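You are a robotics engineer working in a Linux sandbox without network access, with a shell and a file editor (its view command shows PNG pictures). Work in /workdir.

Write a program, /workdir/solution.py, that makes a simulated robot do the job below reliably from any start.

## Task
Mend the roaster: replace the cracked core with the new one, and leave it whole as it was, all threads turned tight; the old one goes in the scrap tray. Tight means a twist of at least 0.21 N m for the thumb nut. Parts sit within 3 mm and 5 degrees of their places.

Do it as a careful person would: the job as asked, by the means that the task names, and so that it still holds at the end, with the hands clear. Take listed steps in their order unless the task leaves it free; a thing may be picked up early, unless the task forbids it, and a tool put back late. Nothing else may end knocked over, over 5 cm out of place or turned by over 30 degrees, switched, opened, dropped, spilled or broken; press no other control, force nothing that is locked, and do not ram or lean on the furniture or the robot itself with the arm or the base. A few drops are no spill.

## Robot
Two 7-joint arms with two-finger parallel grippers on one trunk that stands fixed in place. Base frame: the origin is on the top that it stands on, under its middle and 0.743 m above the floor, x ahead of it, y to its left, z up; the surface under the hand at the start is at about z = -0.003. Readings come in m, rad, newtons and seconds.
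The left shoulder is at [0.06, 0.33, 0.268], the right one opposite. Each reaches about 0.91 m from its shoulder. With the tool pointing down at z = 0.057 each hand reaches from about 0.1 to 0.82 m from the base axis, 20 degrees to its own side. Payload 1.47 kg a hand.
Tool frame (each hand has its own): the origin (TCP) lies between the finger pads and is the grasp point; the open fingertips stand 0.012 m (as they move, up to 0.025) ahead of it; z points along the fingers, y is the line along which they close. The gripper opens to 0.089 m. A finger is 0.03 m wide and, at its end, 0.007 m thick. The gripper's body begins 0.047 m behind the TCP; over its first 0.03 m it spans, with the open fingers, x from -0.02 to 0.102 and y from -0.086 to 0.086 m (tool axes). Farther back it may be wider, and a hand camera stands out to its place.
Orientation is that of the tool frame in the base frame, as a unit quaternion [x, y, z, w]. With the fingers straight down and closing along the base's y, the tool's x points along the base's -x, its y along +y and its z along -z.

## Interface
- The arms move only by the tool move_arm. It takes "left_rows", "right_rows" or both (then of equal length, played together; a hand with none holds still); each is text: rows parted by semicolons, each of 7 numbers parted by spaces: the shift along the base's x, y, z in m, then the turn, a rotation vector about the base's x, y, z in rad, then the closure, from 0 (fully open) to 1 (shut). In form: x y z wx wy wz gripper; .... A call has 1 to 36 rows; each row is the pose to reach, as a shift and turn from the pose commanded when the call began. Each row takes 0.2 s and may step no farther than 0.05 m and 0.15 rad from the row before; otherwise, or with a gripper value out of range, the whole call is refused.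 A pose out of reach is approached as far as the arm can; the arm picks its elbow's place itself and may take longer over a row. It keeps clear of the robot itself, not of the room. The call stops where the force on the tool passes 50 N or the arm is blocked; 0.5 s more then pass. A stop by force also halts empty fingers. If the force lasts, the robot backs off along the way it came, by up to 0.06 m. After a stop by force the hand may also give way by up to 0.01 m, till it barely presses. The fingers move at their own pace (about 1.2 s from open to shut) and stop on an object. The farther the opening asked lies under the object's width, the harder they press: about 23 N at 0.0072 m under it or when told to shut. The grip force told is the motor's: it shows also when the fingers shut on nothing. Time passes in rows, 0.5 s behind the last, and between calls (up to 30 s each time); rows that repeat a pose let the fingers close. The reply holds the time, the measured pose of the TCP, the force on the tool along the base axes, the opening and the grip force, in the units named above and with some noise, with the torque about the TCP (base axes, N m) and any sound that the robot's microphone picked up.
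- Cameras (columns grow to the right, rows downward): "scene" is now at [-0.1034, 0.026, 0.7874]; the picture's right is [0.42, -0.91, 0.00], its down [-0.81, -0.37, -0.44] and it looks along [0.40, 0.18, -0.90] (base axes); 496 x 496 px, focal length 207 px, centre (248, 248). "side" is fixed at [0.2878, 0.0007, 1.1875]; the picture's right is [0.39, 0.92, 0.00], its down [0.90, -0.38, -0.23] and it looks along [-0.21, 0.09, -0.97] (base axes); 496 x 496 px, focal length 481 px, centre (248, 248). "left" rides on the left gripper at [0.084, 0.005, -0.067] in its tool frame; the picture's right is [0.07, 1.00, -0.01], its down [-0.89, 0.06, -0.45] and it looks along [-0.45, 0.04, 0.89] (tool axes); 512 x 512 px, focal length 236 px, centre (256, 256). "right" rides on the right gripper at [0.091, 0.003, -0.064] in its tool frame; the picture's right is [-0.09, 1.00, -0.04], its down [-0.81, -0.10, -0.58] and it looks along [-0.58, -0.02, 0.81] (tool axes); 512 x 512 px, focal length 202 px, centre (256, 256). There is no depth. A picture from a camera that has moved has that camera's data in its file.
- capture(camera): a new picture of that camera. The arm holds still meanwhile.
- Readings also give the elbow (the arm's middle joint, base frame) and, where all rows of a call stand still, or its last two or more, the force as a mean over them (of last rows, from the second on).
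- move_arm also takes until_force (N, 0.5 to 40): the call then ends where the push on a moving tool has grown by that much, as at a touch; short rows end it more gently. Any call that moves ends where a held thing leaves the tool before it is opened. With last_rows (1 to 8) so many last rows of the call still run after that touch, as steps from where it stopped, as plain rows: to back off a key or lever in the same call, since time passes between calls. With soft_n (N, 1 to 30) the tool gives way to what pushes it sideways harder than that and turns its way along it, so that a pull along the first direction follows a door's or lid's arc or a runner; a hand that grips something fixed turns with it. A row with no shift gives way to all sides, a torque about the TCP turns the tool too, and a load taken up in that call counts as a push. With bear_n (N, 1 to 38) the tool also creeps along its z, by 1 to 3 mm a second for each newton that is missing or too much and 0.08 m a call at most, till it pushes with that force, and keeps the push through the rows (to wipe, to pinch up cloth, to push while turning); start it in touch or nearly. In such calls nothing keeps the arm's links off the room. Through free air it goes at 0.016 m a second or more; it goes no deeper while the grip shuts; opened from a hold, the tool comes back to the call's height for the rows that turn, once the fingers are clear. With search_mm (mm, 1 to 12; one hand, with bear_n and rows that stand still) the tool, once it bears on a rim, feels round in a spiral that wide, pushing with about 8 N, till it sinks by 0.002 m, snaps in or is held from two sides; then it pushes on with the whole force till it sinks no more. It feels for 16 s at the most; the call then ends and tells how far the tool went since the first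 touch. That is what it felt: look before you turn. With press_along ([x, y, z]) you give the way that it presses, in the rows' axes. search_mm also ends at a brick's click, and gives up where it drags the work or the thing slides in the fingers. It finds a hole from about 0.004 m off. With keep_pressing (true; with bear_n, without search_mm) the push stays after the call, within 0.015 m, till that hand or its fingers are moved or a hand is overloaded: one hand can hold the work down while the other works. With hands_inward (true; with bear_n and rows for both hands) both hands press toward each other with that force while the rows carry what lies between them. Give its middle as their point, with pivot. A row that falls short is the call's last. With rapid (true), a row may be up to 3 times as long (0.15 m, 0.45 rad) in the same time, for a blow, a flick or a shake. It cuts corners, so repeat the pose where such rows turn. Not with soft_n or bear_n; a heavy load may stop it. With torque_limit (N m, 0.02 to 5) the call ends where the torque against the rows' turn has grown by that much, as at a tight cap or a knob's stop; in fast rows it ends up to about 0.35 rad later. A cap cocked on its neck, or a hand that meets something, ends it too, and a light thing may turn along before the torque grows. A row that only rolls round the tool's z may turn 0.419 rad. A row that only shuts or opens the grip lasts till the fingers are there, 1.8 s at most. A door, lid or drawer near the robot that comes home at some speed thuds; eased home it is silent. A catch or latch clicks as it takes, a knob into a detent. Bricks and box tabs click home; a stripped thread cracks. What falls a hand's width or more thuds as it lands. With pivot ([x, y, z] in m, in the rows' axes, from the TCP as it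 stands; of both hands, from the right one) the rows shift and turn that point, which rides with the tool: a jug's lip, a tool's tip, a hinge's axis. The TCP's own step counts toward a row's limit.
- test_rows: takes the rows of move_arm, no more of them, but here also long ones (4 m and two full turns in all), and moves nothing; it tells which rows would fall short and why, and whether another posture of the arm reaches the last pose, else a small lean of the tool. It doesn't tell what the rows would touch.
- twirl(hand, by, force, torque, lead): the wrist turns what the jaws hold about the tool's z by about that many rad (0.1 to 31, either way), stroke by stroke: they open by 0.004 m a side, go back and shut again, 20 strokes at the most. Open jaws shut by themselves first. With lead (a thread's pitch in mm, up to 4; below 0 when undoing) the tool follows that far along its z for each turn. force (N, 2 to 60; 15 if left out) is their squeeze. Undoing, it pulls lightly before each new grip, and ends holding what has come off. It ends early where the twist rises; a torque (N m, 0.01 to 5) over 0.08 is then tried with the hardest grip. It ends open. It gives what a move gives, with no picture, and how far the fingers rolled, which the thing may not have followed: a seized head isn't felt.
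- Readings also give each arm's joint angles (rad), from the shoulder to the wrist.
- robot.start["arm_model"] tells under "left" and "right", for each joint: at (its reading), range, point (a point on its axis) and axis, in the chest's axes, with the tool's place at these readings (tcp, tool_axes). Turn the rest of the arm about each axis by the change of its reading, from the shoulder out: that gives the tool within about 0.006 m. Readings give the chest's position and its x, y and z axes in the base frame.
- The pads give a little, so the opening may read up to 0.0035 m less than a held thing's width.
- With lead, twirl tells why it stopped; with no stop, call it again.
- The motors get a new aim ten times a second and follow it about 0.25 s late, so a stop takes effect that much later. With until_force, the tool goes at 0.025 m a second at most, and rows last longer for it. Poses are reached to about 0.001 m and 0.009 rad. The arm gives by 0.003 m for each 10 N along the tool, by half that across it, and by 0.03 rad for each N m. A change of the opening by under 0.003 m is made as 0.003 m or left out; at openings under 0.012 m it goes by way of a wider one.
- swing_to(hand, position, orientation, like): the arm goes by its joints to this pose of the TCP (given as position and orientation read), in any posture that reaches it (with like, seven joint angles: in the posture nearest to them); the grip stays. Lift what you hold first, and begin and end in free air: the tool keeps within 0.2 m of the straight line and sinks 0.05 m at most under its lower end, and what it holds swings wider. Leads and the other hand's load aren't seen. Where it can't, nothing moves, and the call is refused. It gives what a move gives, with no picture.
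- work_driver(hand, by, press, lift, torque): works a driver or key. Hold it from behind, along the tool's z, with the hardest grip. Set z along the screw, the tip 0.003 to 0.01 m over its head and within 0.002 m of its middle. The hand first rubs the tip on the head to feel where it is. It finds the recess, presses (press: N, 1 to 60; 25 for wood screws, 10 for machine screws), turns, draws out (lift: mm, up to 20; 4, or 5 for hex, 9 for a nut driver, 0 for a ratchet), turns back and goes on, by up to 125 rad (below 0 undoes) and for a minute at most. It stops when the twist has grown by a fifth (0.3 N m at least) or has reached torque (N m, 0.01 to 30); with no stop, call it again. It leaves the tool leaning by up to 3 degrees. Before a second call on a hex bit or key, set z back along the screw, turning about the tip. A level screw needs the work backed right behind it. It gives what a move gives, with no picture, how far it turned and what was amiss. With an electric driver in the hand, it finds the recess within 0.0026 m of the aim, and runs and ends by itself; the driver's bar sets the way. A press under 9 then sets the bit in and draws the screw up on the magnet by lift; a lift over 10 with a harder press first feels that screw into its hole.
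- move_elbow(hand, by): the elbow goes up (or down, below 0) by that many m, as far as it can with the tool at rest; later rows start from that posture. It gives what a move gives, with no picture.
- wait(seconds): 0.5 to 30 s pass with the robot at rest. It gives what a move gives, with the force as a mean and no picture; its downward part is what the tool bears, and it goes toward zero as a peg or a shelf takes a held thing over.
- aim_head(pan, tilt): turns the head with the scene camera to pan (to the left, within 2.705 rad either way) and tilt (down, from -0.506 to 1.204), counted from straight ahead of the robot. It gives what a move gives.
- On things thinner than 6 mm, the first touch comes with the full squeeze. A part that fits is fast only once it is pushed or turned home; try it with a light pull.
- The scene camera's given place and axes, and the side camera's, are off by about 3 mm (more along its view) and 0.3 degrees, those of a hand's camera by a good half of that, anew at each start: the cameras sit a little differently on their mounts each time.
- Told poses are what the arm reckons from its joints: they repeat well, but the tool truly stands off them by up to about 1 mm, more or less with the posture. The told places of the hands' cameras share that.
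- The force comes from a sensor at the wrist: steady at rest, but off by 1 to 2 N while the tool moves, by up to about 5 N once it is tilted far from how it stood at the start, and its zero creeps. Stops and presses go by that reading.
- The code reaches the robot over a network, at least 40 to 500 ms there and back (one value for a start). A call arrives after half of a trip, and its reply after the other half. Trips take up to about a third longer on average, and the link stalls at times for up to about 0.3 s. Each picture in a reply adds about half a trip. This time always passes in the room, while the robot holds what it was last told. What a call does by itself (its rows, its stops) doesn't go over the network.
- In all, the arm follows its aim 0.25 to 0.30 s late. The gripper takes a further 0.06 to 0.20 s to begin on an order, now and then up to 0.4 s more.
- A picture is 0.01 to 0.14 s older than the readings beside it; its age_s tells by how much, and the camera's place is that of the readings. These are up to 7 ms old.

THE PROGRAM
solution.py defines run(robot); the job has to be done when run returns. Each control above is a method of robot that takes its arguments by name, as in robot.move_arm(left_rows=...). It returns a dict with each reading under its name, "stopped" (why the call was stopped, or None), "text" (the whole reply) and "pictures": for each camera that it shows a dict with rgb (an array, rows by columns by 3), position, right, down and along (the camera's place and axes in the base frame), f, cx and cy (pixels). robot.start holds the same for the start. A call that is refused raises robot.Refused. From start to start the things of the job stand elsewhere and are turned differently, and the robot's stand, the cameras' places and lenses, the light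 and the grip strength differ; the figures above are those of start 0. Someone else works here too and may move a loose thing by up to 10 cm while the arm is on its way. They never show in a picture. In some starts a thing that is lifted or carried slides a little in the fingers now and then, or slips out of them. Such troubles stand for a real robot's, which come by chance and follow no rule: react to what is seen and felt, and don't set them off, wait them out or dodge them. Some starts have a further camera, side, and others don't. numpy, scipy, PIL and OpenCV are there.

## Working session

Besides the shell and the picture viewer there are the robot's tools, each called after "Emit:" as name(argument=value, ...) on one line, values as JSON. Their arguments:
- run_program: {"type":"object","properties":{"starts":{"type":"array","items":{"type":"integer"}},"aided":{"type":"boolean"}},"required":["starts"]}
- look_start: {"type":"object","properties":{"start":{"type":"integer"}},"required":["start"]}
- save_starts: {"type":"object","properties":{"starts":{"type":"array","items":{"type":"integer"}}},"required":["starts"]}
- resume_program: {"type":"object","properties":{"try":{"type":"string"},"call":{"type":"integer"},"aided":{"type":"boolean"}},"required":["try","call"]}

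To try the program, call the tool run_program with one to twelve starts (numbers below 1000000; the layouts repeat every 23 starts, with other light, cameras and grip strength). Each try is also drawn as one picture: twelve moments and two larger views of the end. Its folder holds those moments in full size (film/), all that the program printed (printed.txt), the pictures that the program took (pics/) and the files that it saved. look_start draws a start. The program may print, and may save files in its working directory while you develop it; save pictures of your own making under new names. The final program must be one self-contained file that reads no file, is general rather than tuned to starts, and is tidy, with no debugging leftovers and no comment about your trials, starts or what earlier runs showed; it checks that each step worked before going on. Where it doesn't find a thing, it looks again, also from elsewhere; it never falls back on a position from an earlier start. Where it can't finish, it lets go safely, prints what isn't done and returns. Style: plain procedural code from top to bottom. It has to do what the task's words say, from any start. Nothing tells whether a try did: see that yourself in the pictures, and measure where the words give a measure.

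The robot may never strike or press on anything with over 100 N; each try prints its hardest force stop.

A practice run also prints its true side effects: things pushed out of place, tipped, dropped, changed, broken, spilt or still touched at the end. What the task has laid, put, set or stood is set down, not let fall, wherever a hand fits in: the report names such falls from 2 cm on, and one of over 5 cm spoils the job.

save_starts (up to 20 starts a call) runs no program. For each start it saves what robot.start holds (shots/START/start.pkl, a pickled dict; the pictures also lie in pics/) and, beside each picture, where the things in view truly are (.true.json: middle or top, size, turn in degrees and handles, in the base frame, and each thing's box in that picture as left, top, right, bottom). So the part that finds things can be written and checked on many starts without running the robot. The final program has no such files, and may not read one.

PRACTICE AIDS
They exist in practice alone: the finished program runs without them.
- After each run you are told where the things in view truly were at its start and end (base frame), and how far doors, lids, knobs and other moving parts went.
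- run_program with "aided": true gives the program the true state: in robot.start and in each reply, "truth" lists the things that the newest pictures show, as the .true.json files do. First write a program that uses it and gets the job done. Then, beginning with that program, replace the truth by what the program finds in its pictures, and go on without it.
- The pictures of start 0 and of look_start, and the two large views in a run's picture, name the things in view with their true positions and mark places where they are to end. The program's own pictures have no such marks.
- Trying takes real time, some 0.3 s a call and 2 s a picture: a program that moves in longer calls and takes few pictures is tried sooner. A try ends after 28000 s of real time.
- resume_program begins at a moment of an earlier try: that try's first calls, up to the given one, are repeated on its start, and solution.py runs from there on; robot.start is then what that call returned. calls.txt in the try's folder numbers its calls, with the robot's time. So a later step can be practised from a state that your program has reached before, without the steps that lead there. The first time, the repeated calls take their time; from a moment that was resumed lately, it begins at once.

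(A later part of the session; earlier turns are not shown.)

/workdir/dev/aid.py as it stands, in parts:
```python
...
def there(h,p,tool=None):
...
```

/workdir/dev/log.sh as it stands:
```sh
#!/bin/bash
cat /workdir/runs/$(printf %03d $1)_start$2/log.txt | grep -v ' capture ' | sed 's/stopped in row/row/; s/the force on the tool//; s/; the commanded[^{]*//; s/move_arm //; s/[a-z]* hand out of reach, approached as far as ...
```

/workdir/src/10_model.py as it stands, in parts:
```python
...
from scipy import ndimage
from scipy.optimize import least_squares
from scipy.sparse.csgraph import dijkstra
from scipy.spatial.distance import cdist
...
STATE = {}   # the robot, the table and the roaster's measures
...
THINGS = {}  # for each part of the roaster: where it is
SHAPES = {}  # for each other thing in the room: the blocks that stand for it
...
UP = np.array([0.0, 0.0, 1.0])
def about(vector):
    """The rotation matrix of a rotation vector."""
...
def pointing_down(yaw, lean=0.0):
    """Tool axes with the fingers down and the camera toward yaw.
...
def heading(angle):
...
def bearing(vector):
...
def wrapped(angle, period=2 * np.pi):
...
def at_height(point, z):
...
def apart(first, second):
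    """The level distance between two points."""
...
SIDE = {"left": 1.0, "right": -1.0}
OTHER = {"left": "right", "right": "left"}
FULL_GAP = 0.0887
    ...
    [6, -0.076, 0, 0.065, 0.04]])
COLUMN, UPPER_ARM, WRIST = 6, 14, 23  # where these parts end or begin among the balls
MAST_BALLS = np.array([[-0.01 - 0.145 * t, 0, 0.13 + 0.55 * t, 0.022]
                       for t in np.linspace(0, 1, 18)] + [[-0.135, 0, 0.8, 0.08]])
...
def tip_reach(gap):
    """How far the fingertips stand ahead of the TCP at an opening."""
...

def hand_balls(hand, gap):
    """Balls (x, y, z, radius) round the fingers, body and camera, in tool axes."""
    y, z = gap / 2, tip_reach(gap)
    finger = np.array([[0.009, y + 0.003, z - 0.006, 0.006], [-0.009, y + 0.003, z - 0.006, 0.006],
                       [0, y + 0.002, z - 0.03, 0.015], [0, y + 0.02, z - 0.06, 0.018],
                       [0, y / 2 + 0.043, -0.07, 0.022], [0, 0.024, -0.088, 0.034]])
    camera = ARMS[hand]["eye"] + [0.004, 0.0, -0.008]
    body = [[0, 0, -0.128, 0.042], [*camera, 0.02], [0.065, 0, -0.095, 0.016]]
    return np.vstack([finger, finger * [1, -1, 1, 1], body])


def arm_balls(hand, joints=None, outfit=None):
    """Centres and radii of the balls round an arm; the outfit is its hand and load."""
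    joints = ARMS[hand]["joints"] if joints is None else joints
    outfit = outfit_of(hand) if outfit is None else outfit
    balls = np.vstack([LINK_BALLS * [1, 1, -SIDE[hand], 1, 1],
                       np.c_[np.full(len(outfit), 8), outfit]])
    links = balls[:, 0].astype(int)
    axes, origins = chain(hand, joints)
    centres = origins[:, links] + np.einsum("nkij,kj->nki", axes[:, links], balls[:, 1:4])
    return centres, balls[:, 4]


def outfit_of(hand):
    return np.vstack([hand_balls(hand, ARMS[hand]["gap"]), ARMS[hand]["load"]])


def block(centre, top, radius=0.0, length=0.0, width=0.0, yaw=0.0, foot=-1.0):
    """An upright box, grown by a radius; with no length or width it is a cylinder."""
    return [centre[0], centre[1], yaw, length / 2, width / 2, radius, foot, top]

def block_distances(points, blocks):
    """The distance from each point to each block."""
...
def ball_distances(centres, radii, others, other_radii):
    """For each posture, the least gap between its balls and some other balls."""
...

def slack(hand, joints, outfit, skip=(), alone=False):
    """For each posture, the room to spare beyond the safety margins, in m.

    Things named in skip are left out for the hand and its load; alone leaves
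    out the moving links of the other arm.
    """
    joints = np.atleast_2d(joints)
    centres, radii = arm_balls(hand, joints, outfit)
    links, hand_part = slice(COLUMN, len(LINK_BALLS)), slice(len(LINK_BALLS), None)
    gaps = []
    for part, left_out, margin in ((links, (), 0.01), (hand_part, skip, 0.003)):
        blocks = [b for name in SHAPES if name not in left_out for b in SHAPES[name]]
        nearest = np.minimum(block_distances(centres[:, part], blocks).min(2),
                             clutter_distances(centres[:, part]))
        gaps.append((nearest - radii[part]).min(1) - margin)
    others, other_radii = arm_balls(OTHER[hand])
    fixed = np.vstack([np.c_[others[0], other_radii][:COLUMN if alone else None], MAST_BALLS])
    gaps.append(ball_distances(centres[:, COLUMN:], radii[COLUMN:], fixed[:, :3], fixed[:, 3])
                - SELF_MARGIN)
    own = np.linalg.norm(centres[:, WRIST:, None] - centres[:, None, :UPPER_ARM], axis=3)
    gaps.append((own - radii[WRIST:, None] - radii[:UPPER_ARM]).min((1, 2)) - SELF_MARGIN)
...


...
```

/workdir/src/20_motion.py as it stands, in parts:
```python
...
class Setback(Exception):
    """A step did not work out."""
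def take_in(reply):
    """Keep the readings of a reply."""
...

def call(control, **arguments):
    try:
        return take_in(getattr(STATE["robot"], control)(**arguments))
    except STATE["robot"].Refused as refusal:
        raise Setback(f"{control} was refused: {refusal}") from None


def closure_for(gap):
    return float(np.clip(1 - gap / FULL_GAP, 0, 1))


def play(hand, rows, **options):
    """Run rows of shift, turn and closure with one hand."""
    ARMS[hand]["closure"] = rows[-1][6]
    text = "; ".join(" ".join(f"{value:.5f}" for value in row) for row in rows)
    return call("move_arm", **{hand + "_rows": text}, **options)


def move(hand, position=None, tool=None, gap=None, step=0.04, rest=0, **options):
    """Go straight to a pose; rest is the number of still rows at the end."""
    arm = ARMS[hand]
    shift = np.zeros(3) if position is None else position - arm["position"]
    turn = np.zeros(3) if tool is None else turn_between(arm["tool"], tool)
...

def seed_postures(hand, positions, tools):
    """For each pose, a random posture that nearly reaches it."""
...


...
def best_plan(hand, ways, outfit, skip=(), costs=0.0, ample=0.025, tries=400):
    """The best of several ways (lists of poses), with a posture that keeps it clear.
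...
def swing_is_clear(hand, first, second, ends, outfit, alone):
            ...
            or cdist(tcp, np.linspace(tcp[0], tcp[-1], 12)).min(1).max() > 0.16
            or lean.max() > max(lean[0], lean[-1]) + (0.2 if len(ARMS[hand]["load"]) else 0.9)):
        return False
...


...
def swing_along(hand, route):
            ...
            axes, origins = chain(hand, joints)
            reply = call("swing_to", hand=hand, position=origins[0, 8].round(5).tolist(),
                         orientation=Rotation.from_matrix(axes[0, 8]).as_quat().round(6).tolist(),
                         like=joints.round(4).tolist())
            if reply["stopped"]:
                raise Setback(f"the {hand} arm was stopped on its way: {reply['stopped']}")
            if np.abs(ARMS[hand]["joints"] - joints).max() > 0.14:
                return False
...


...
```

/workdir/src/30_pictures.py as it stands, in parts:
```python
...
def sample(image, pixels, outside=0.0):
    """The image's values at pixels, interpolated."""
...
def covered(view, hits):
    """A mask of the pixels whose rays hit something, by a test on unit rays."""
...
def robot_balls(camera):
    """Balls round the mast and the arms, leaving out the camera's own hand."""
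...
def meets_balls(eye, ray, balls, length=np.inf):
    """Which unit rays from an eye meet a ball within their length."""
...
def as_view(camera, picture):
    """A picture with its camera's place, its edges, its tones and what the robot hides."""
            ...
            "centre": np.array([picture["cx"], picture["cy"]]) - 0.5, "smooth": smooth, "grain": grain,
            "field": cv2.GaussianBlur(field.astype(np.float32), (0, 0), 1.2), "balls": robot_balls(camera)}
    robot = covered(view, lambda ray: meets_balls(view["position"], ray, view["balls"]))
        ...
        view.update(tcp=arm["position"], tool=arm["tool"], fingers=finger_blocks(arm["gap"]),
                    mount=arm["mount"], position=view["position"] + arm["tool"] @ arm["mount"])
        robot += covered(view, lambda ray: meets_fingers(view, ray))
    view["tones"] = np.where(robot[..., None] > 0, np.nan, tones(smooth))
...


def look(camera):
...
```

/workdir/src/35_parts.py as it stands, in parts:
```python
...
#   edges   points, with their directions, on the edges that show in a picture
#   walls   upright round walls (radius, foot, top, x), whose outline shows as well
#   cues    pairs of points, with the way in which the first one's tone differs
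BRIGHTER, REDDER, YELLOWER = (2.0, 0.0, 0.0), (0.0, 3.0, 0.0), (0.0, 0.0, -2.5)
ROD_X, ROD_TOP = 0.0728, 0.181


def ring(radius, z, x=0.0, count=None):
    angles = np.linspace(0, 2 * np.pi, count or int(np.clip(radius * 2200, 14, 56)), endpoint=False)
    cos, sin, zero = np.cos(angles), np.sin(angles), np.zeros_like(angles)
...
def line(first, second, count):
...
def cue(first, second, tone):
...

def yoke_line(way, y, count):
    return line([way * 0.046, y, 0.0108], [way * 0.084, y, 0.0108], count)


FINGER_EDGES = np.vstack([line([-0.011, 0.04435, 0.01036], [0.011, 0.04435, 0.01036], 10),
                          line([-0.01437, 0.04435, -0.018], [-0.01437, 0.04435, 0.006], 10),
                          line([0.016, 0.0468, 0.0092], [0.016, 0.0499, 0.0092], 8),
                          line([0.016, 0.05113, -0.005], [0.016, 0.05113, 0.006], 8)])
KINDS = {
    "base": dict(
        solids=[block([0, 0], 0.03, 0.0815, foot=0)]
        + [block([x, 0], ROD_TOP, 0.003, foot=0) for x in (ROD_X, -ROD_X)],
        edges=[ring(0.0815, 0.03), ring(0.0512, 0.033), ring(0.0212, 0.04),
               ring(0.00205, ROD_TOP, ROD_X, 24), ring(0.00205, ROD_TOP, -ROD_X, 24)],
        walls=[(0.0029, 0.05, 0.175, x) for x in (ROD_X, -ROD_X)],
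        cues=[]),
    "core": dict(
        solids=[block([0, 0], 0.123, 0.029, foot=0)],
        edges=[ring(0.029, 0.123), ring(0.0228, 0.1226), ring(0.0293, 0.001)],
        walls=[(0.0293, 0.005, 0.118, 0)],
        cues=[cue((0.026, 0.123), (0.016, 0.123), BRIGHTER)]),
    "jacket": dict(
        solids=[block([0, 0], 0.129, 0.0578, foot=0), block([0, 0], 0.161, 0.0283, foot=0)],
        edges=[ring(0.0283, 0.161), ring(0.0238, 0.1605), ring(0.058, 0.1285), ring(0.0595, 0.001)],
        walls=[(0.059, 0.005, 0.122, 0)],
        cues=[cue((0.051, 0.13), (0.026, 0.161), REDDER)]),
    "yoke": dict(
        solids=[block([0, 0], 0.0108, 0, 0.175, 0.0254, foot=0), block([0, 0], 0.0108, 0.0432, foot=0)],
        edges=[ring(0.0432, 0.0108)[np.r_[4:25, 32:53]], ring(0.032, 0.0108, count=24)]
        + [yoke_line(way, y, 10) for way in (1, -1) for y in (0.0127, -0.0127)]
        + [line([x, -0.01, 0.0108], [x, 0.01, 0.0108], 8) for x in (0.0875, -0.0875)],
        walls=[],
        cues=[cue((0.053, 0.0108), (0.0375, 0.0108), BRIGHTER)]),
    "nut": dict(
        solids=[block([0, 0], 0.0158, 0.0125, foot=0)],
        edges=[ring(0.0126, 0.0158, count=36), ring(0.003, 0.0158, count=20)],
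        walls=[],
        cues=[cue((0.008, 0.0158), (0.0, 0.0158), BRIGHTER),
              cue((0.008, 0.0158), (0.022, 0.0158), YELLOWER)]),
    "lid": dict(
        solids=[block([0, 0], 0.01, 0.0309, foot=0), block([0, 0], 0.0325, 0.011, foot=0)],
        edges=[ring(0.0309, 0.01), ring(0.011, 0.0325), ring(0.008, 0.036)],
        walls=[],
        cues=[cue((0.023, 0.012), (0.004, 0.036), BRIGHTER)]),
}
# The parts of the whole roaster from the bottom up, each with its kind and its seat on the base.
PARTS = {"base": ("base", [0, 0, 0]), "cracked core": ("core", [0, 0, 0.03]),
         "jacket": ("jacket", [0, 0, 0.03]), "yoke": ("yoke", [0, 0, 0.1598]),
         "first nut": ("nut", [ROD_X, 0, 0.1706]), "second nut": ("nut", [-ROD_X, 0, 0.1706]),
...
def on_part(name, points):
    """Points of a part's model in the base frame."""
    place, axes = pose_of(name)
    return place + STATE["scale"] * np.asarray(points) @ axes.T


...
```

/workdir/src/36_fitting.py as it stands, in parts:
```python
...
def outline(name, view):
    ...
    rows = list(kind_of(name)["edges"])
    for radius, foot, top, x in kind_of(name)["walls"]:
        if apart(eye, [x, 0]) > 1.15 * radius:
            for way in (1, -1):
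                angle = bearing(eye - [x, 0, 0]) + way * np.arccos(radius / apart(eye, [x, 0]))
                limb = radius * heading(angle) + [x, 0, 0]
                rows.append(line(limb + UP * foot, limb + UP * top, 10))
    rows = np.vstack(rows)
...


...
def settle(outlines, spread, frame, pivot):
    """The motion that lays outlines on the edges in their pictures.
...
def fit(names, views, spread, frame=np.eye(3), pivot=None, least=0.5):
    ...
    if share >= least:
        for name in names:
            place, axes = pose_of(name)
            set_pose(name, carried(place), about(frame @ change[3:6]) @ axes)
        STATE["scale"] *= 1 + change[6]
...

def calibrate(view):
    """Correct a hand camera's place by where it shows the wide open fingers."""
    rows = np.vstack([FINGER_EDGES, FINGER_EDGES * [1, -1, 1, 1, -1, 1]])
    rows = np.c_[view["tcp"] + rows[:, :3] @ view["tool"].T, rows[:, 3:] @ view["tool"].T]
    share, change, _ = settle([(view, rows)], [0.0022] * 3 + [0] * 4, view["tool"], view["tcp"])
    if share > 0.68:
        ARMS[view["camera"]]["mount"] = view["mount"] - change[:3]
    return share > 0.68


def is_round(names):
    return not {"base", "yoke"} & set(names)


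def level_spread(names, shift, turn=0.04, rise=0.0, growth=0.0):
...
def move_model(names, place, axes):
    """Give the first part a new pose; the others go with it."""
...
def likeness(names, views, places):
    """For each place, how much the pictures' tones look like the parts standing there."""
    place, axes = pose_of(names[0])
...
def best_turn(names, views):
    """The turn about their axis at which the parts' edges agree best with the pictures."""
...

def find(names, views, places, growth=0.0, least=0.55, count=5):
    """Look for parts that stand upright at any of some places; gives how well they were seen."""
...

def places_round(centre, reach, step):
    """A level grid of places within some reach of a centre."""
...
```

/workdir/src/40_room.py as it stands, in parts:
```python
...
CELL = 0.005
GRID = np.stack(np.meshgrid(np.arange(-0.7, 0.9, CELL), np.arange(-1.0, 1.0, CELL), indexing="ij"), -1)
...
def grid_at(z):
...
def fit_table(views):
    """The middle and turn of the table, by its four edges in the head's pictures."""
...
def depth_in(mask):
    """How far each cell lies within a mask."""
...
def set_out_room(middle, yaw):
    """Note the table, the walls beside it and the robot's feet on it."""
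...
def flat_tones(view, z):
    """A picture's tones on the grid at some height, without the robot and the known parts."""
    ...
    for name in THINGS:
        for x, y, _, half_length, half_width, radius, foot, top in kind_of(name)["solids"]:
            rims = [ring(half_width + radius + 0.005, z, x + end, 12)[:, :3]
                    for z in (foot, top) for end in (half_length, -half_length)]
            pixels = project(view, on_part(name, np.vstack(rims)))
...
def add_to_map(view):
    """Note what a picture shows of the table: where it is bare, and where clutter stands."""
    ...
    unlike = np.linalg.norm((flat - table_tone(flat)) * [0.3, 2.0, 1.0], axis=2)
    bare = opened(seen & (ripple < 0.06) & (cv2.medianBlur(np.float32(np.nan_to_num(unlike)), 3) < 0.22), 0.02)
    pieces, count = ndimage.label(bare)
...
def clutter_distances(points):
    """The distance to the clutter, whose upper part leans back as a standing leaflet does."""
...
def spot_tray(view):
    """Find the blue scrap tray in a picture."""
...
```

View /workdir/pics/m.png

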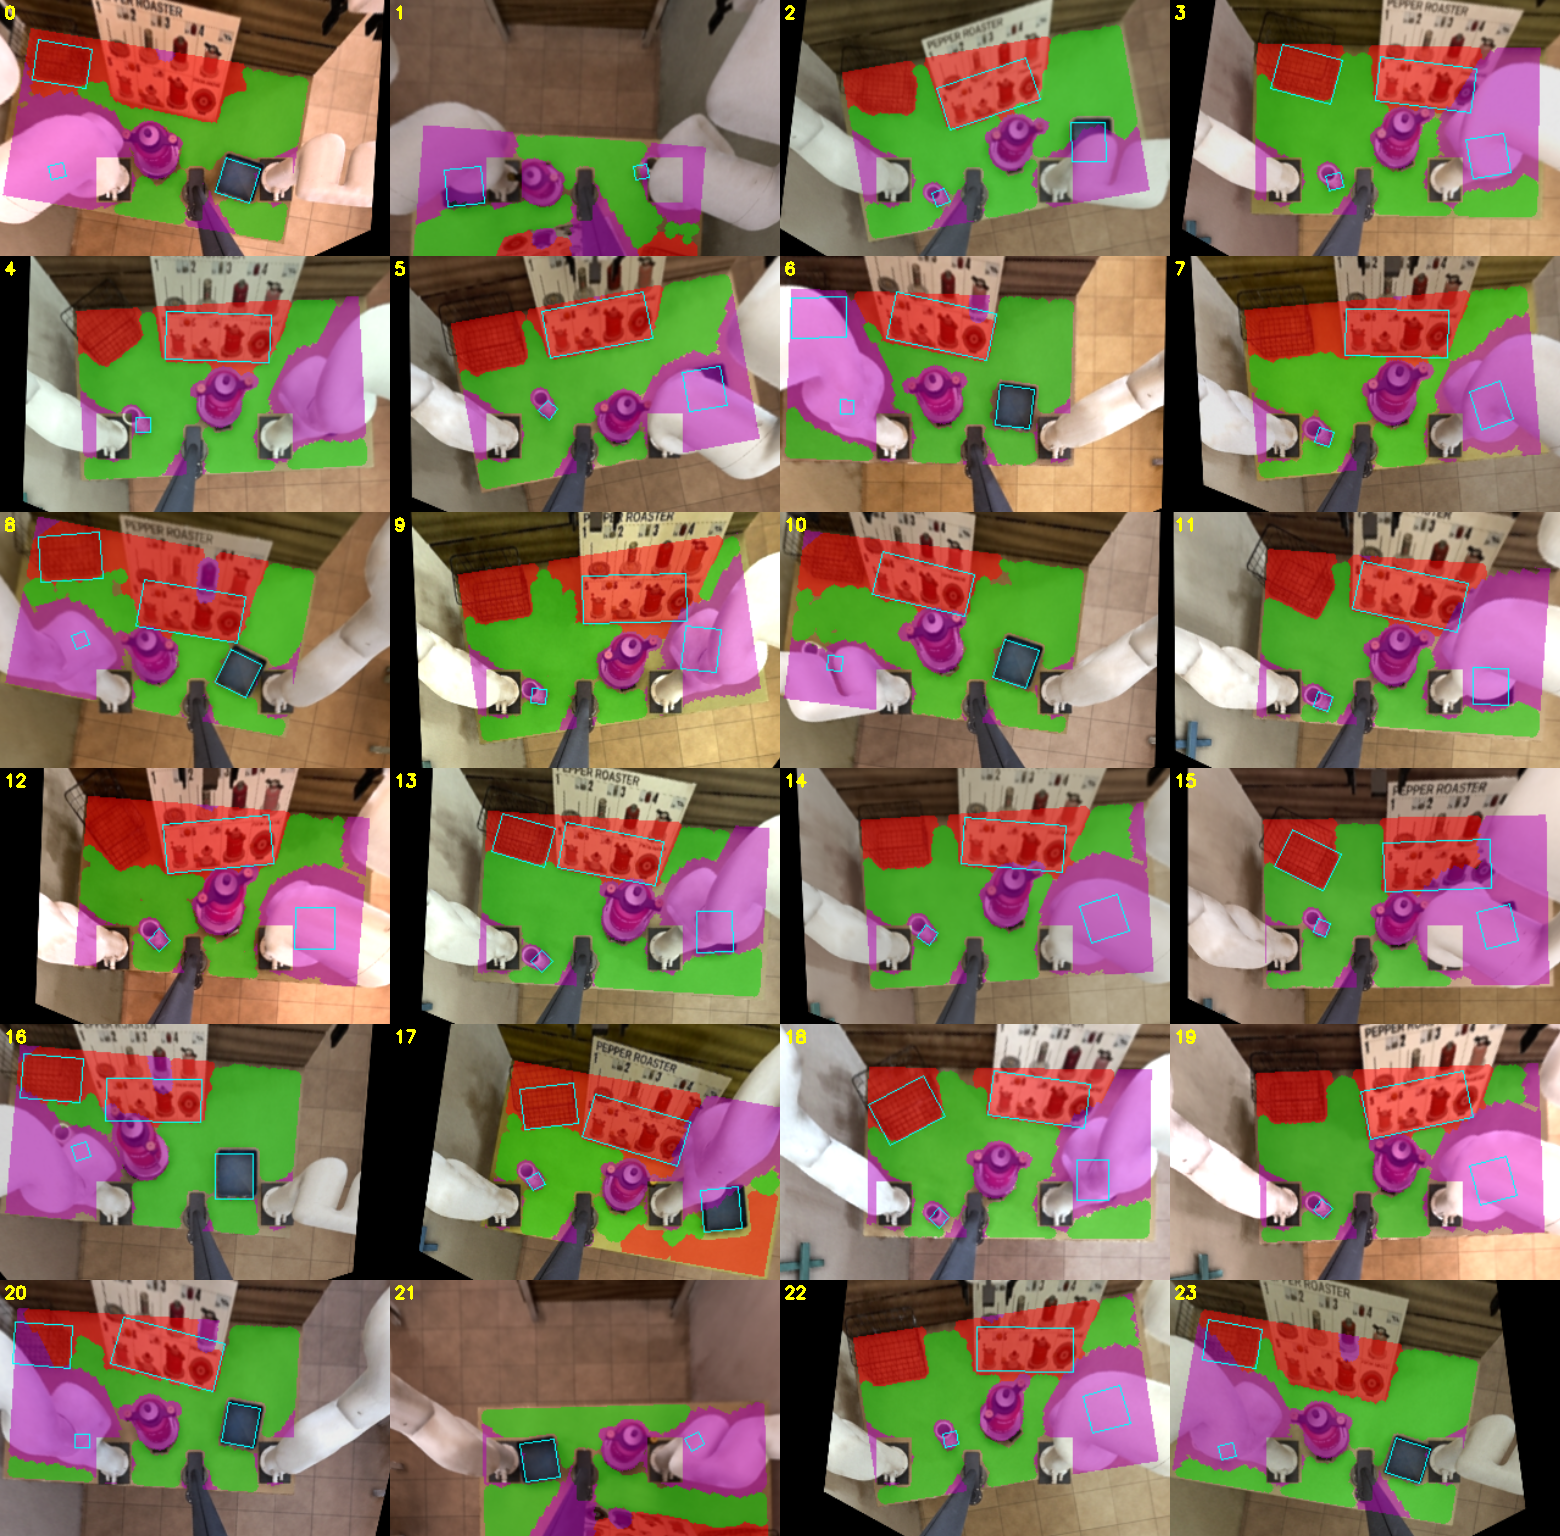

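```bash
cd /workdir && sed -n 1,60p dev/e5.py | cut -c1-260 | grep -n -i -B1 -A6 "415\|\.41" | head -30; grep -v capture runs/008_start2/printed.txt | sed -n 18,46p | cut -c1-190; dev/log.sh 14 3 170 | sed -n 8,40p
```

```text
#18 30.4 swing_to left [0.1639,-0.075,0.2276] yaw2.58 F[0.2,-0.2,-0.1] M[0.03,0.02,0.] g0.0403/0.0 q[0.73,-0.2,0.56,2.22,0.11,1.09,-2.48] dq0.058   
#20 32.6 move_arm left [0.1639,-0.0749,0.1874] yaw2.58 F[0.2,0.,0.1] M[0.,0.03,0.01] g0.0337/0.0   
#21 33.6 move_arm left [0.1639,-0.0749,0.1875] yaw2.58 F[0.1,0.,0.] M[0.,0.01,0.01] g0.0337/0.0   
#22 35.3 move_arm left [0.1637,-0.0753,0.1875] yaw2.58 F[-0.41,-0.89,0.03] M[0.04,-0.07,-0.08] g0.0248/27.9   
#24 39.5 move_arm left [0.1638,-0.0755,0.1885] yaw1.90 F[-1.5,-2.4,0.] M[-0.06,0.11,-0.03] g0.0248/28.2   
#25 44.9 move_arm left [0.164,-0.0753,0.1885] yaw2.58 F[-0.7,-1.,0.2] M[0.,0.01,-0.03] g0.0257/28.4   
#26 48.7 move_arm left [0.1637,-0.0755,0.1895] yaw1.90 F[-1.3,-2.8,0.2] M[-0.11,0.09,-0.02] g0.0251/27.8   
     T thumb nut [0.164, -0.075, 0.17] -155.0 0 [0.162, 0.177] [0.026, 0.026, 0.015]
     T thumb nut [0.194, -0.212, 0.168] -78.0 0 [0.16, 0.175] [0.026, 0.026, 0.015]
     T roaster base [0.173, -0.145, 0.084] -78.0 0 [-0.004, 0.171] [0.163, 0.175, 0.175]
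#28 54.3 move_arm left [0.164,-0.0753,0.1893] yaw2.58 F[-0.8,-1.6,0.1] M[-0.03,0.01,-0.02] g0.0257/27.7   
#29 58.1 move_arm left [0.1638,-0.0755,0.1901] yaw1.90 F[-1.4,-2.5,0.2] M[-0.09,0.11,-0.03] g0.0257/28.0   
#30 63.4 move_arm left [0.1642,-0.0754,0.1898] yaw2.57 F[-0.3,-0.4,0.2] M[0.05,-0.01,-0.01] g0.0248/27.8   
#31 67.2 move_arm left [0.1638,-0.0758,0.1906] yaw1.89 F[-1.2,-2.5,0.1] M[0.05,0.02,-0.03] g0.0248/27.5   
     T thumb nut [0.164, -0.075, 0.171] 126.0 0 [0.164, 0.179] [0.026, 0.026, 0.015]
     T thumb nut [0.194, -0.212, 0.168] -78.0 0 [0.16, 0.175] [0.026, 0.026, 0.015]
     T roaster base [0.173, -0.145, 0.084] -78.0 0 [-0.004, 0.171] [0.163, 0.175, 0.175]
#33 72.8 move_arm left [0.164,-0.0753,0.1906] yaw2.58 F[-0.4,-0.1,0.1] M[0.01,-0.03,-0.01] g0.0251/27.8   
#34 76.7 move_arm left [0.1638,-0.0756,0.1918] yaw1.89 F[-1.8,-3.,-0.3] M[0.1,-0.05,-0.01] g0.0251/28.0   
#35 82.5 move_arm left [0.1637,-0.0752,0.192] yaw2.58 F[-0.5,-1.1,0.] M[0.02,0.02,0.] g0.0257/28.4   
#36 86.3 move_arm left [0.1637,-0.0751,0.1927] yaw1.89 F[-0.1,0.3,0.6] M[0.,0.12,0.04] g0.0257/27.8   
     T thumb nut [0.164, -0.075, 0.173] 48.0 0 [0.165, 0.181] [0.026, 0.026, 0.015]
     T thumb nut [0.194, -0.212, 0.168] -78.0 0 [0.16, 0.175] [0.026, 0.026, 0.015]
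     T roaster base [0.173, -0.145, 0.084] -78.0 0 [-0.004, 0.171] [0.163, 0.175, 0.175]
#38 92.1 move_arm left [0.1644,-0.0756,0.1932] yaw2.58 F[-0.2,-0.8,0.2] M[0.01,0.03,0.] g0.0251/27.6   
#39 95.9 move_arm left [0.1636,-0.0753,0.1942] yaw1.90 F[-1.2,1.3,3.2] M[0.09,0.02,-0.02] g0.0248/28.4   
#40 101.0 move_arm left [0.1643,-0.0755,0.1933] yaw2.58 F[0.1,-0.3,0.1] M[0.02,0.05,-0.03] g0.0251/28.3   
#41 104.8 move_arm left [0.1642,-0.0758,0.1947] yaw1.90 F[-0.4,-0.6,0.] M[-0.01,0.03,0.01] g0.0251/28.1   
     T thumb nut [0.164, -0.075, 0.175] -32.0 0 [0.167, 0.183] [0.026, 0.026, 0.015]
#8 12.4 left [0.1611,-0.0593,0.2003] yaw-0.54 F[-0.1,0.2,-0.1] M[-0.04,-0.01,-0.01] g0.0357/0.1   
#9 25.7 twirl left [0.1608,-0.0594,0.1994] yaw-0.72 F[0.05,0.1,-0.13] M[-0.03,0.,-0.01] g0.041/0.0 {'by': 1.0, 'force': 30, 'torque': 0.26, 'lead': 1} the twist at the wr
   NUT [-75.0]
#11 27.7 left [0.1608,-0.0594,0.1994] yaw-0.72 F[-0.03,0.1,0.] M[0.,-0.08,0.15] g0.0274/27.8   
#12 31.4 left [0.1607,-0.0598,0.1993] yaw-1.31 F[-0.5,-0.7,0.1] M[-0.02,-0.08,0.44] g0.027/28.0 {'torque_limit': 0.3}  
   NUT [-86.0]
#14 34.6 left [0.1603,-0.0596,0.1993] yaw-1.91 F[-0.8,-0.1,0.] M[-0.01,0.01,0.31] g0.0274/28.3 {'torque_limit': 0.4}  
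   NUT [-86.0]
#16 38.6 left [0.1608,-0.0588,0.1995] yaw-2.52 F[1.6,1.2,0.1] M[-0.11,-0.13,0.13] g0.0274/27.7 {'torque_limit': 0.5}  
   NUT [-87.0]
#18 40.6 left [0.1592,-0.0589,0.2] yaw2.86 F[-4.1,4.,0.] M[-0.02,0.05,0.44] g0.027/28.3   
   NUT [-87.0]
#20 43.6 left [0.1594,-0.0591,0.1987] yaw2.86 F[-0.11,0.23,-0.13] M[0.01,-0.02,-0.01] g0.0357/0.0   
#21 45.0 left [0.1606,-0.0589,0.2501] yaw2.86 F[0.,0.1,-0.1] M[-0.02,0.01,-0.01] g0.0357/0.0   
   NUT [-87.0]
plan 0.025 [ 0.88 -0.01  0.41  1.91  0.    1.24 -2.16] [ 0.88 -0.01  0.41  1.86  0.    1.29 -2.16]
#23 48.3 swing_to right [0.3589,-0.6896,0.4106] yaw2.88 F[-0.2,0.3,0.2] M[-0.04,-0.03,-0.01] g0.0889/0.1 q[-1.79,0.01,0.92,1.51,-0.,1.63,2.53] dq0.184   
#24 49.4 swing_to left [0.1608,-0.0589,0.29] yaw2.86 F[0.,0.1,0.1] M[-0.02,0.02,-0.01] g0.0357/0.1 q[0.91,-0.28,0.37,2.13,0.1,1.27,-2.19] dq0.002   
#25 50.8 swing_to left [0.193,-0.1273,0.2755] yaw2.84 F[-0.2,0.1,0.1] M[-0.02,-0.02,-0.01] g0.0357/0.1 q[0.89,-0.,0.4,1.91,-0.,1.24,-2.16] dq0.009   
#26 52.0 left [0.1928,-0.1266,0.2355] yaw2.84 F[-0.2,0.1,0.1] M[-0.02,-0.02,-0.01] g0.0357/0.0   
#27 53.7 left [0.193,-0.1264,0.2358] yaw2.84 F[-0.04,0.08,0.33] M[-0.04,0.01,-0.01] g0.0224/27.8   
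#28 55.0 left [0.193,-0.1267,0.2957] yaw2.84 F[0.,0.1,-0.6] M[-0.02,0.01,0.] g0.0224/27.9   
plan 0.024230626794837968 [ 0.66 -0.49  0.52  2.88  0.36  0.73 -1.24] [ 0.66 -0.59  0.5   2.83  0.36  0.87 -1.25]
#29 58.0 swing_to left [0.1798,0.0789,0.2865] yaw-2.11 F[-0.2,0.1,-0.5] M[-0.03,-0.03,0.] g0.0224/27.8 q[0.62,-0.76,0.36,2.47,0.25,1.41,-1.25] dq0.009   
#30 60.6 swing_to left [0.18,0.0804,0.0952] yaw-2.10 F[-0.2,0.1,-0.5] M[-0.01,-0.03,-0.01] g0.0224/27.6 q[0.66,-0.5,0.52,2.88,0.36,0.73,-1.24] dq0.004   
#32 62.4 left [0.1797,0.0789,0.0534] yaw-2.10 F[-0.3,0.1,-0.3] M[-0.03,-0.03,0.] g0.0224/28.1   
#33 63.8 left [0.1799,0.0799,0.0465] yaw-2.10 F[-0.6,0.3,0.7] M[-0.03,-0.05,-0.01] g0.0224/28.1 {'until_force': 3} row 1  TOUCH
#34 65.3 left [0.1809,0.0796,0.0464] yaw-2.10 F[-0.21,0.09,0.18] M[0.,-0.02,0.] g0.0399/0.0   
#36 67.1 left [0.1801,0.0794,0.1061] yaw-2.10 F[-0.2,0.1,0.2] M[-0.02,-0.03,0.] g0.0399/0.1   
#38 69.3 left [0.18,0.0794,0.107] yaw-2.10 F[-0.21,0.04,0.14] M[-0.02,-0.05,-0.01] g0.0878/0.1   
plan 0.025 [ 0.69  0.    0.59  1.95 -0.    1.19  0.15] [ 0.7   0.06  0.6   2.07 -0.04  1.02  0.18]
#39 70.8 swing_to left [0.1802,0.0788,0.1879] yaw-2.10 F[-0.2,-0.2,0.2] M[0.02,-0.03,0.] g0.0878/0.1 q[0.68,-0.71,0.41,2.72,0.3,1.1,-1.24] dq0.014   
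#40 73.5 swing_to left [0.1934,-0.1273,0.2582] yaw-1.14 F[-0.3,0.2,0.1] M[-0.04,-0.04,-0.01] g0.0878/0.0 q[0.69,0.,0.6,1.95,-0.,1.19,0.15] dq0.005   
```

```bash
cd /workdir && python3 - <<'E'
s=open('src/10_model.py').read()
a=s.index('def hand_balls'); b=s.index('def arm_balls')
s=s[:a]+'''def hand_balls(hand, gap):
    """Balls (x, y, z, radius) round the hand, in tool axes.

    The first two are the berth that the robot keeps from itself; then come
    the camera and the body, and last the fingers.
    """
    y, z = gap / 2, tip_reach(gap)
    camera = ARMS[hand]["eye"] + [0.004, 0.0, -0.008]
    middle = [[0, 0, -0.09, 0.066], [*camera, 0.035],
              [*camera, 0.02], [0.065, 0, -0.095, 0.016], [0, 0, -0.128, 0.042]]
    side = np.array([[0, 0.024, -0.088, 0.034], [0, y / 2 + 0.043, -0.07, 0.022],
                     [0, y + 0.02, z - 0.06, 0.018], [0, y + 0.002, z - 0.03, 0.015],
                     [0.009, y + 0.003, z - 0.006, 0.006], [-0.009, y + 0.003, z - 0.006, 0.006]])
    return np.vstack([middle, np.c_[side, side * [1, -1, 1, 1]].reshape(-1, 4)])


'''+s[b:]
s=s.replace('''def outfit_of(hand):
    return np.vstack([hand_balls(hand, ARMS[hand]["gap"]), ARMS[hand]["load"]])
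''','''def outfit_of(hand):
    balls = [hand_balls(hand, ARMS[hand]["gap"])]
    for name in parts_that_are(hand):
        load = STATE["scale"] * np.array(kind_of(name)["balls"])
        balls.append(np.c_[THINGS[name]["place"] + load[:, :3] @ THINGS[name]["axes"].T, load[:, 3]])
    return np.vstack(balls)
''')
s=s.replace('''COLUMN, UPPER_ARM, WRIST = 6, 14, 23  # where these parts end or begin among the balls
''','''# Where the balls of each section begin; the hand's follow the links'.
UPPER_ARM, FOREARM, WRIST, BERTH, BODY, FINGERS = 6, 14, 23, 30, 32, 39
SELF_MARGIN = 0.008
''')
a=s.index('def slack(')
s=s[:a]+'''def obstacles(skip=()):
    standing = {name: thing["blocks"] for name, thing in THINGS.items() if thing["where"] not in ARMS}
    return [b for name, blocks in {**SHAPES, **standing}.items() if name not in skip for b in blocks]


def slack(hand, joints, outfit, skip=(), alone=False):
    """For each posture, the room to spare beyond the safety margins, in m.

    The fingers and their load may touch the things named in skip; alone
    leaves out the moving links of the other arm.
    """
    joints = np.atleast_2d(joints)
    centres, radii = arm_balls(hand, joints, outfit)
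    gaps = []
    for part, left_out, margin in ((slice(UPPER_ARM, BERTH), (), 0.01), (slice(BODY, FINGERS), (), 0.003),
                                   (slice(FINGERS, None), skip, 0.003)):
        nearest = np.minimum(block_distances(centres[:, part], obstacles(left_out)).min(2),
                             clutter_distances(centres[:, part]))
        gaps.append((nearest - radii[part]).min(1) - margin)
    others, other_radii = arm_balls(OTHER[hand])
    fixed = np.vstack([np.c_[others[0], other_radii][:UPPER_ARM if alone else None], MAST_BALLS])
    gaps.append(ball_distances(centres[:, UPPER_ARM:], radii[UPPER_ARM:], fixed[:, :3], fixed[:, 3])
                - SELF_MARGIN)
    own = np.linalg.norm(centres[:, WRIST:, None] - centres[:, None, :FOREARM], axis=3)
    gaps.append((own - radii[WRIST:, None] - radii[:FOREARM]).min((1, 2)) - SELF_MARGIN)
    low, high = ARMS[hand]["range"]
    gaps.append(0.15 * (np.minimum(joints - low, high - joints).min(1) - 0.08))
    return np.min(gaps, axis=0)
'''
s=s.replace('from scipy.optimize import least_squares\n','')
open('src/10_model.py','w').write(s)

s=open('src/20_motion.py').read()
s=s.replace('COLUMN','UPPER_ARM').replace('len(ARMS[hand]["load"])','parts_that_are(hand)')
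s=s.replace('''def call(control, **arguments):
    try:
        return take_in(getattr(STATE["robot"], control)(**arguments))
    except STATE["robot"].Refused as refusal:
        raise Setback(f"{control} was refused: {refusal}") from None
''','''def call(control, **arguments):
    try:
        return take_in(getattr(STATE["robot"], control)(**arguments))
    except STATE["robot"].Refused as refusal:
        raise Setback(f"{control} was refused: {refusal}") from None


def grips(hand, name):
    """Whether the opening and the squeeze are those of a hold on the part."""
    arm = ARMS[hand]
    return arm["squeeze"] > 8 and abs(arm["gap"] - STATE["scale"] * kind_of(name)["width"]) < 0.006


def checked(hand, reply):
    """A reply, provided that it tells of no stop but one asked for and of no lost load."""
    if reply["stopped"] and "asked" not in reply["stopped"]:
        raise Setback(f"the {hand} arm was {reply['stopped']}")
    for name in parts_that_are(hand):
        if not grips(hand, name):
            raise Setback(f"the {name} has left the {hand} hand")
    return reply
''')
s=s.replace('''    return call("move_arm", **{hand + "_rows": text}, **options)''','''    return checked(hand, call("move_arm", **{hand + "_rows": text}, **options))''')
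s=s.replace('''            reply = call("swing_to", hand=hand, position=origins[0, 8].round(5).tolist(),
                         orientation=Rotation.from_matrix(axes[0, 8]).as_quat().round(6).tolist(),
                         like=joints.round(4).tolist())
            if reply["stopped"]:
                raise Setback(f"the {hand} arm was stopped on its way: {reply['stopped']}")
''','''            orientation = Rotation.from_matrix(axes[0, 8]).as_quat()
            checked(hand, call("swing_to", hand=hand, position=origins[0, 8].round(5).tolist(),
                               orientation=orientation.round(6).tolist(), like=joints.round(4).tolist()))
''')
s=s.replace('''def seed_postures''','''def lower(hand, distance, step=0.0015):
    """Go down by a distance at most; True where something is touched on the way."""
    target = ARMS[hand]["position"] - UP * distance
    for _ in range(3):
        height = ARMS[hand]["position"][2]
        if not move(hand, at_height(ARMS[hand]["position"], target[2]), step=step, until_force=3.0)["stopped"]:
            return False
        if ARMS[hand]["position"][2] > height - 0.001:
            break
    return True


def seed_postures''')
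open('src/20_motion.py','w').write(s)

s=open('src/35_parts.py').read()
a=s.index('KINDS = {')
s=s[:a]+'''KINDS = {
    "base": dict(
        solids=[block([0, 0], 0.03, 0.0815, foot=0)],
        edges=[ring(0.0816, 0.03), ring(0.0515, 0.033), ring(0.021, 0.04)], walls=[], cues=[]),
    "rod": dict(
        solids=[block([0, 0], 0.18, 0.003, foot=0)],
        edges=[ring(0.00205, 0.181, count=24)], walls=[(0.0027, 0.05, 0.175)], cues=[]),
    "core": dict(
        solids=[block([0, 0], 0.123, 0.029, foot=0)],
        edges=[ring(0.0291, 0.123), ring(0.0228, 0.1226), ring(0.0292, 0.001)],
        walls=[(0.0294, 0.005, 0.118)],
        cues=[cue((0.026, 0.123), (0.016, 0.123), BRIGHTER)],
        balls=[[0, 0, z, 0.035] for z in (0.02, 0.06, 0.1)],
        grip=(0.0, 0.094), width=0.058, opening=FULL_GAP, entry=0.01, play=0.0014, berth=0.1),
    "jacket": dict(
        solids=[block([0, 0], 0.129, 0.0578, foot=0), block([0, 0], 0.161, 0.0283, foot=0)],
        edges=[ring(0.0284, 0.161), ring(0.0238, 0.1605), ring(0.058, 0.1285), ring(0.0594, 0.001)],
        walls=[(0.059, 0.005, 0.122)],
        cues=[cue((0.051, 0.13), (0.026, 0.161), REDDER)],
        balls=[[*point[:3], 0.028] for point in ring(0.04, 0.02, count=6)] + [[0, 0, 0.09, 0.068]],
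        grip=(0.0, 0.135), width=0.0566, opening=FULL_GAP, entry=0.012, play=0.002, berth=0.13),
    "yoke": dict(
        solids=[block([0, 0], 0.0108, 0, 0.175, 0.0254, foot=0), block([0, 0], 0.0108, 0.0432, foot=0)],
        edges=[ring(0.0432, 0.0108)[np.r_[4:25, 32:53]], ring(0.032, 0.0108, count=24)]
        + [line([way * 0.046, y, 0.0108], [way * 0.084, y, 0.0108], 10)
           for way in (1, -1) for y in (0.0127, -0.0127)]
        + [line([x, -0.01, 0.0108], [x, 0.01, 0.0108], 8) for x in (0.0875, -0.0875)],
        walls=[],
        cues=[cue((0.053, 0.0108), (0.0375, 0.0108), BRIGHTER)],
        balls=[[0, 0, 0.005, 0.044], [0.07, 0, 0.005, 0.022], [-0.07, 0, 0.005, 0.022]],
        grip=(0.061, 0.0015), width=0.0254, opening=0.044, entry=0.0212, play=0.0016, berth=0.11),
    "nut": dict(
        solids=[block([0, 0], 0.0158, 0.0125, foot=0)],
        edges=[ring(0.0125, 0.0158, count=36), ring(0.003, 0.0158, count=20)], walls=[],
        cues=[cue((0.008, 0.0158), (0.0, 0.0158), BRIGHTER), cue((0.008, 0.0158), (0.022, 0.0158), YELLOWER)],
        balls=[[0, 0, 0.008, 0.015]],
        grip=(0.0, 0.0015), width=0.026, opening=0.038, entry=0.0104, play=0.001, berth=0.05),
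    "lid": dict(
        solids=[block([0, 0], 0.01, 0.0309, foot=0), block([0, 0], 0.0325, 0.011, foot=0)],
        edges=[ring(0.0309, 0.01), ring(0.0109, 0.0325), ring(0.008, 0.036)], walls=[],
        cues=[cue((0.023, 0.012), (0.004, 0.036), BRIGHTER)],
        balls=[[0, 0, 0.015, 0.032]],
        grip=(0.0, 0.0222), width=0.022, opening=0.044, entry=0.0073, play=0.0012, berth=0.06),
}
# The parts from the bottom up, each with its kind, its seat on the base and the part that locates it.
PARTS = {"base": ("base", [0, 0, 0], "base"),
         "first rod": ("rod", [ROD_X, 0, 0], "base"),
         "second rod": ("rod", [-ROD_X, 0, 0], "base"),
         "cracked core": ("core", [0, 0, 0.03], "base"),
         "new core": ("core", [0, 0, 0.03], "base"),
         "jacket": ("jacket", [0, 0, 0.03], "base"),
         "yoke": ("yoke", [0, 0, 0.1598], "base"),
         "first nut": ("nut", [ROD_X, 0, 0.1706], "first rod"),
         "second nut": ("nut", [-ROD_X, 0, 0.1706], "second rod"),
         "lid": ("lid", [0, 0, 0.1837], "jacket")}


def kind_of(name):
    return KINDS[PARTS[name][0]]


def parts_that_are(where):
    return [name for name in PARTS if name in THINGS and THINGS[name]["where"] == where]


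def pose_of(name, view=None):
    """Where a part's foot is, and its axes: now, or when a picture was taken."""
    thing = THINGS[name]
    if thing["where"] not in ARMS:
        return thing["place"], thing["axes"]
    arm = (ARMS if view is None else view["arms"])[thing["where"]]
    return arm["position"] + arm["tool"] @ thing["place"], arm["tool"] @ thing["axes"]


def on_part(name, points):
    """Points of a part's model in the base frame."""
    place, axes = pose_of(name)
    return place + STATE["scale"] * np.asarray(points) @ axes.T


def seat_of(name):
    support = PARTS[name][2]
    return on_part(support, np.subtract(PARTS[name][1], PARTS[support][1]))


def set_pose(name, place, axes, where=None):
    """Note a part's pose, and where it is: seated, loose, or in a hand and then in its tool's frame."""
    where, scale = where or THINGS[name]["where"], STATE["scale"]
    blocks = []
    for _, _, _, half_length, half_width, radius, _, top in scale * np.array(kind_of(name)["solids"]):
        if axes[2, 2] > 0.98:
            blocks.append(block(place, place[2] + top, radius, 2 * half_length, 2 * half_width, bearing(axes[:, 0])))
        else:
            middle, extent = place + axes[:, 2] * top / 2, radius + half_length
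            height = abs(axes[2, 2]) * top / 2 + extent * np.hypot(*axes[:2, 2])
            blocks.append(block(middle, middle[2] + height, extent, top, 0, bearing(axes[:, 2])))
    if where in ARMS:
        tool = ARMS[where]["tool"]
        place, axes = (place - ARMS[where]["position"]) @ tool, tool.T @ axes
    THINGS[name] = {"where": where, "place": place, "axes": axes, "blocks": blocks}
'''
s=s.replace('''def yoke_line(way, y, count):
    return line([way * 0.046, y, 0.0108], [way * 0.084, y, 0.0108], count)


''','').replace('ROD_X, ROD_TOP = 0.0728, 0.181','ROD_X = 0.0728').replace('(radius, foot, top, x), whose','(radius, foot, top), whose')
s=s.replace('''first one's tone differs
''','''first one's tone differs
#   balls   balls round it, for when it is carried
#   grip    how far from its axis and above its foot the fingertips go
#   width, opening   how wide it is there, and how wide the fingers come
#   entry, play      how far above its seat it begins to fit closely, and how closely
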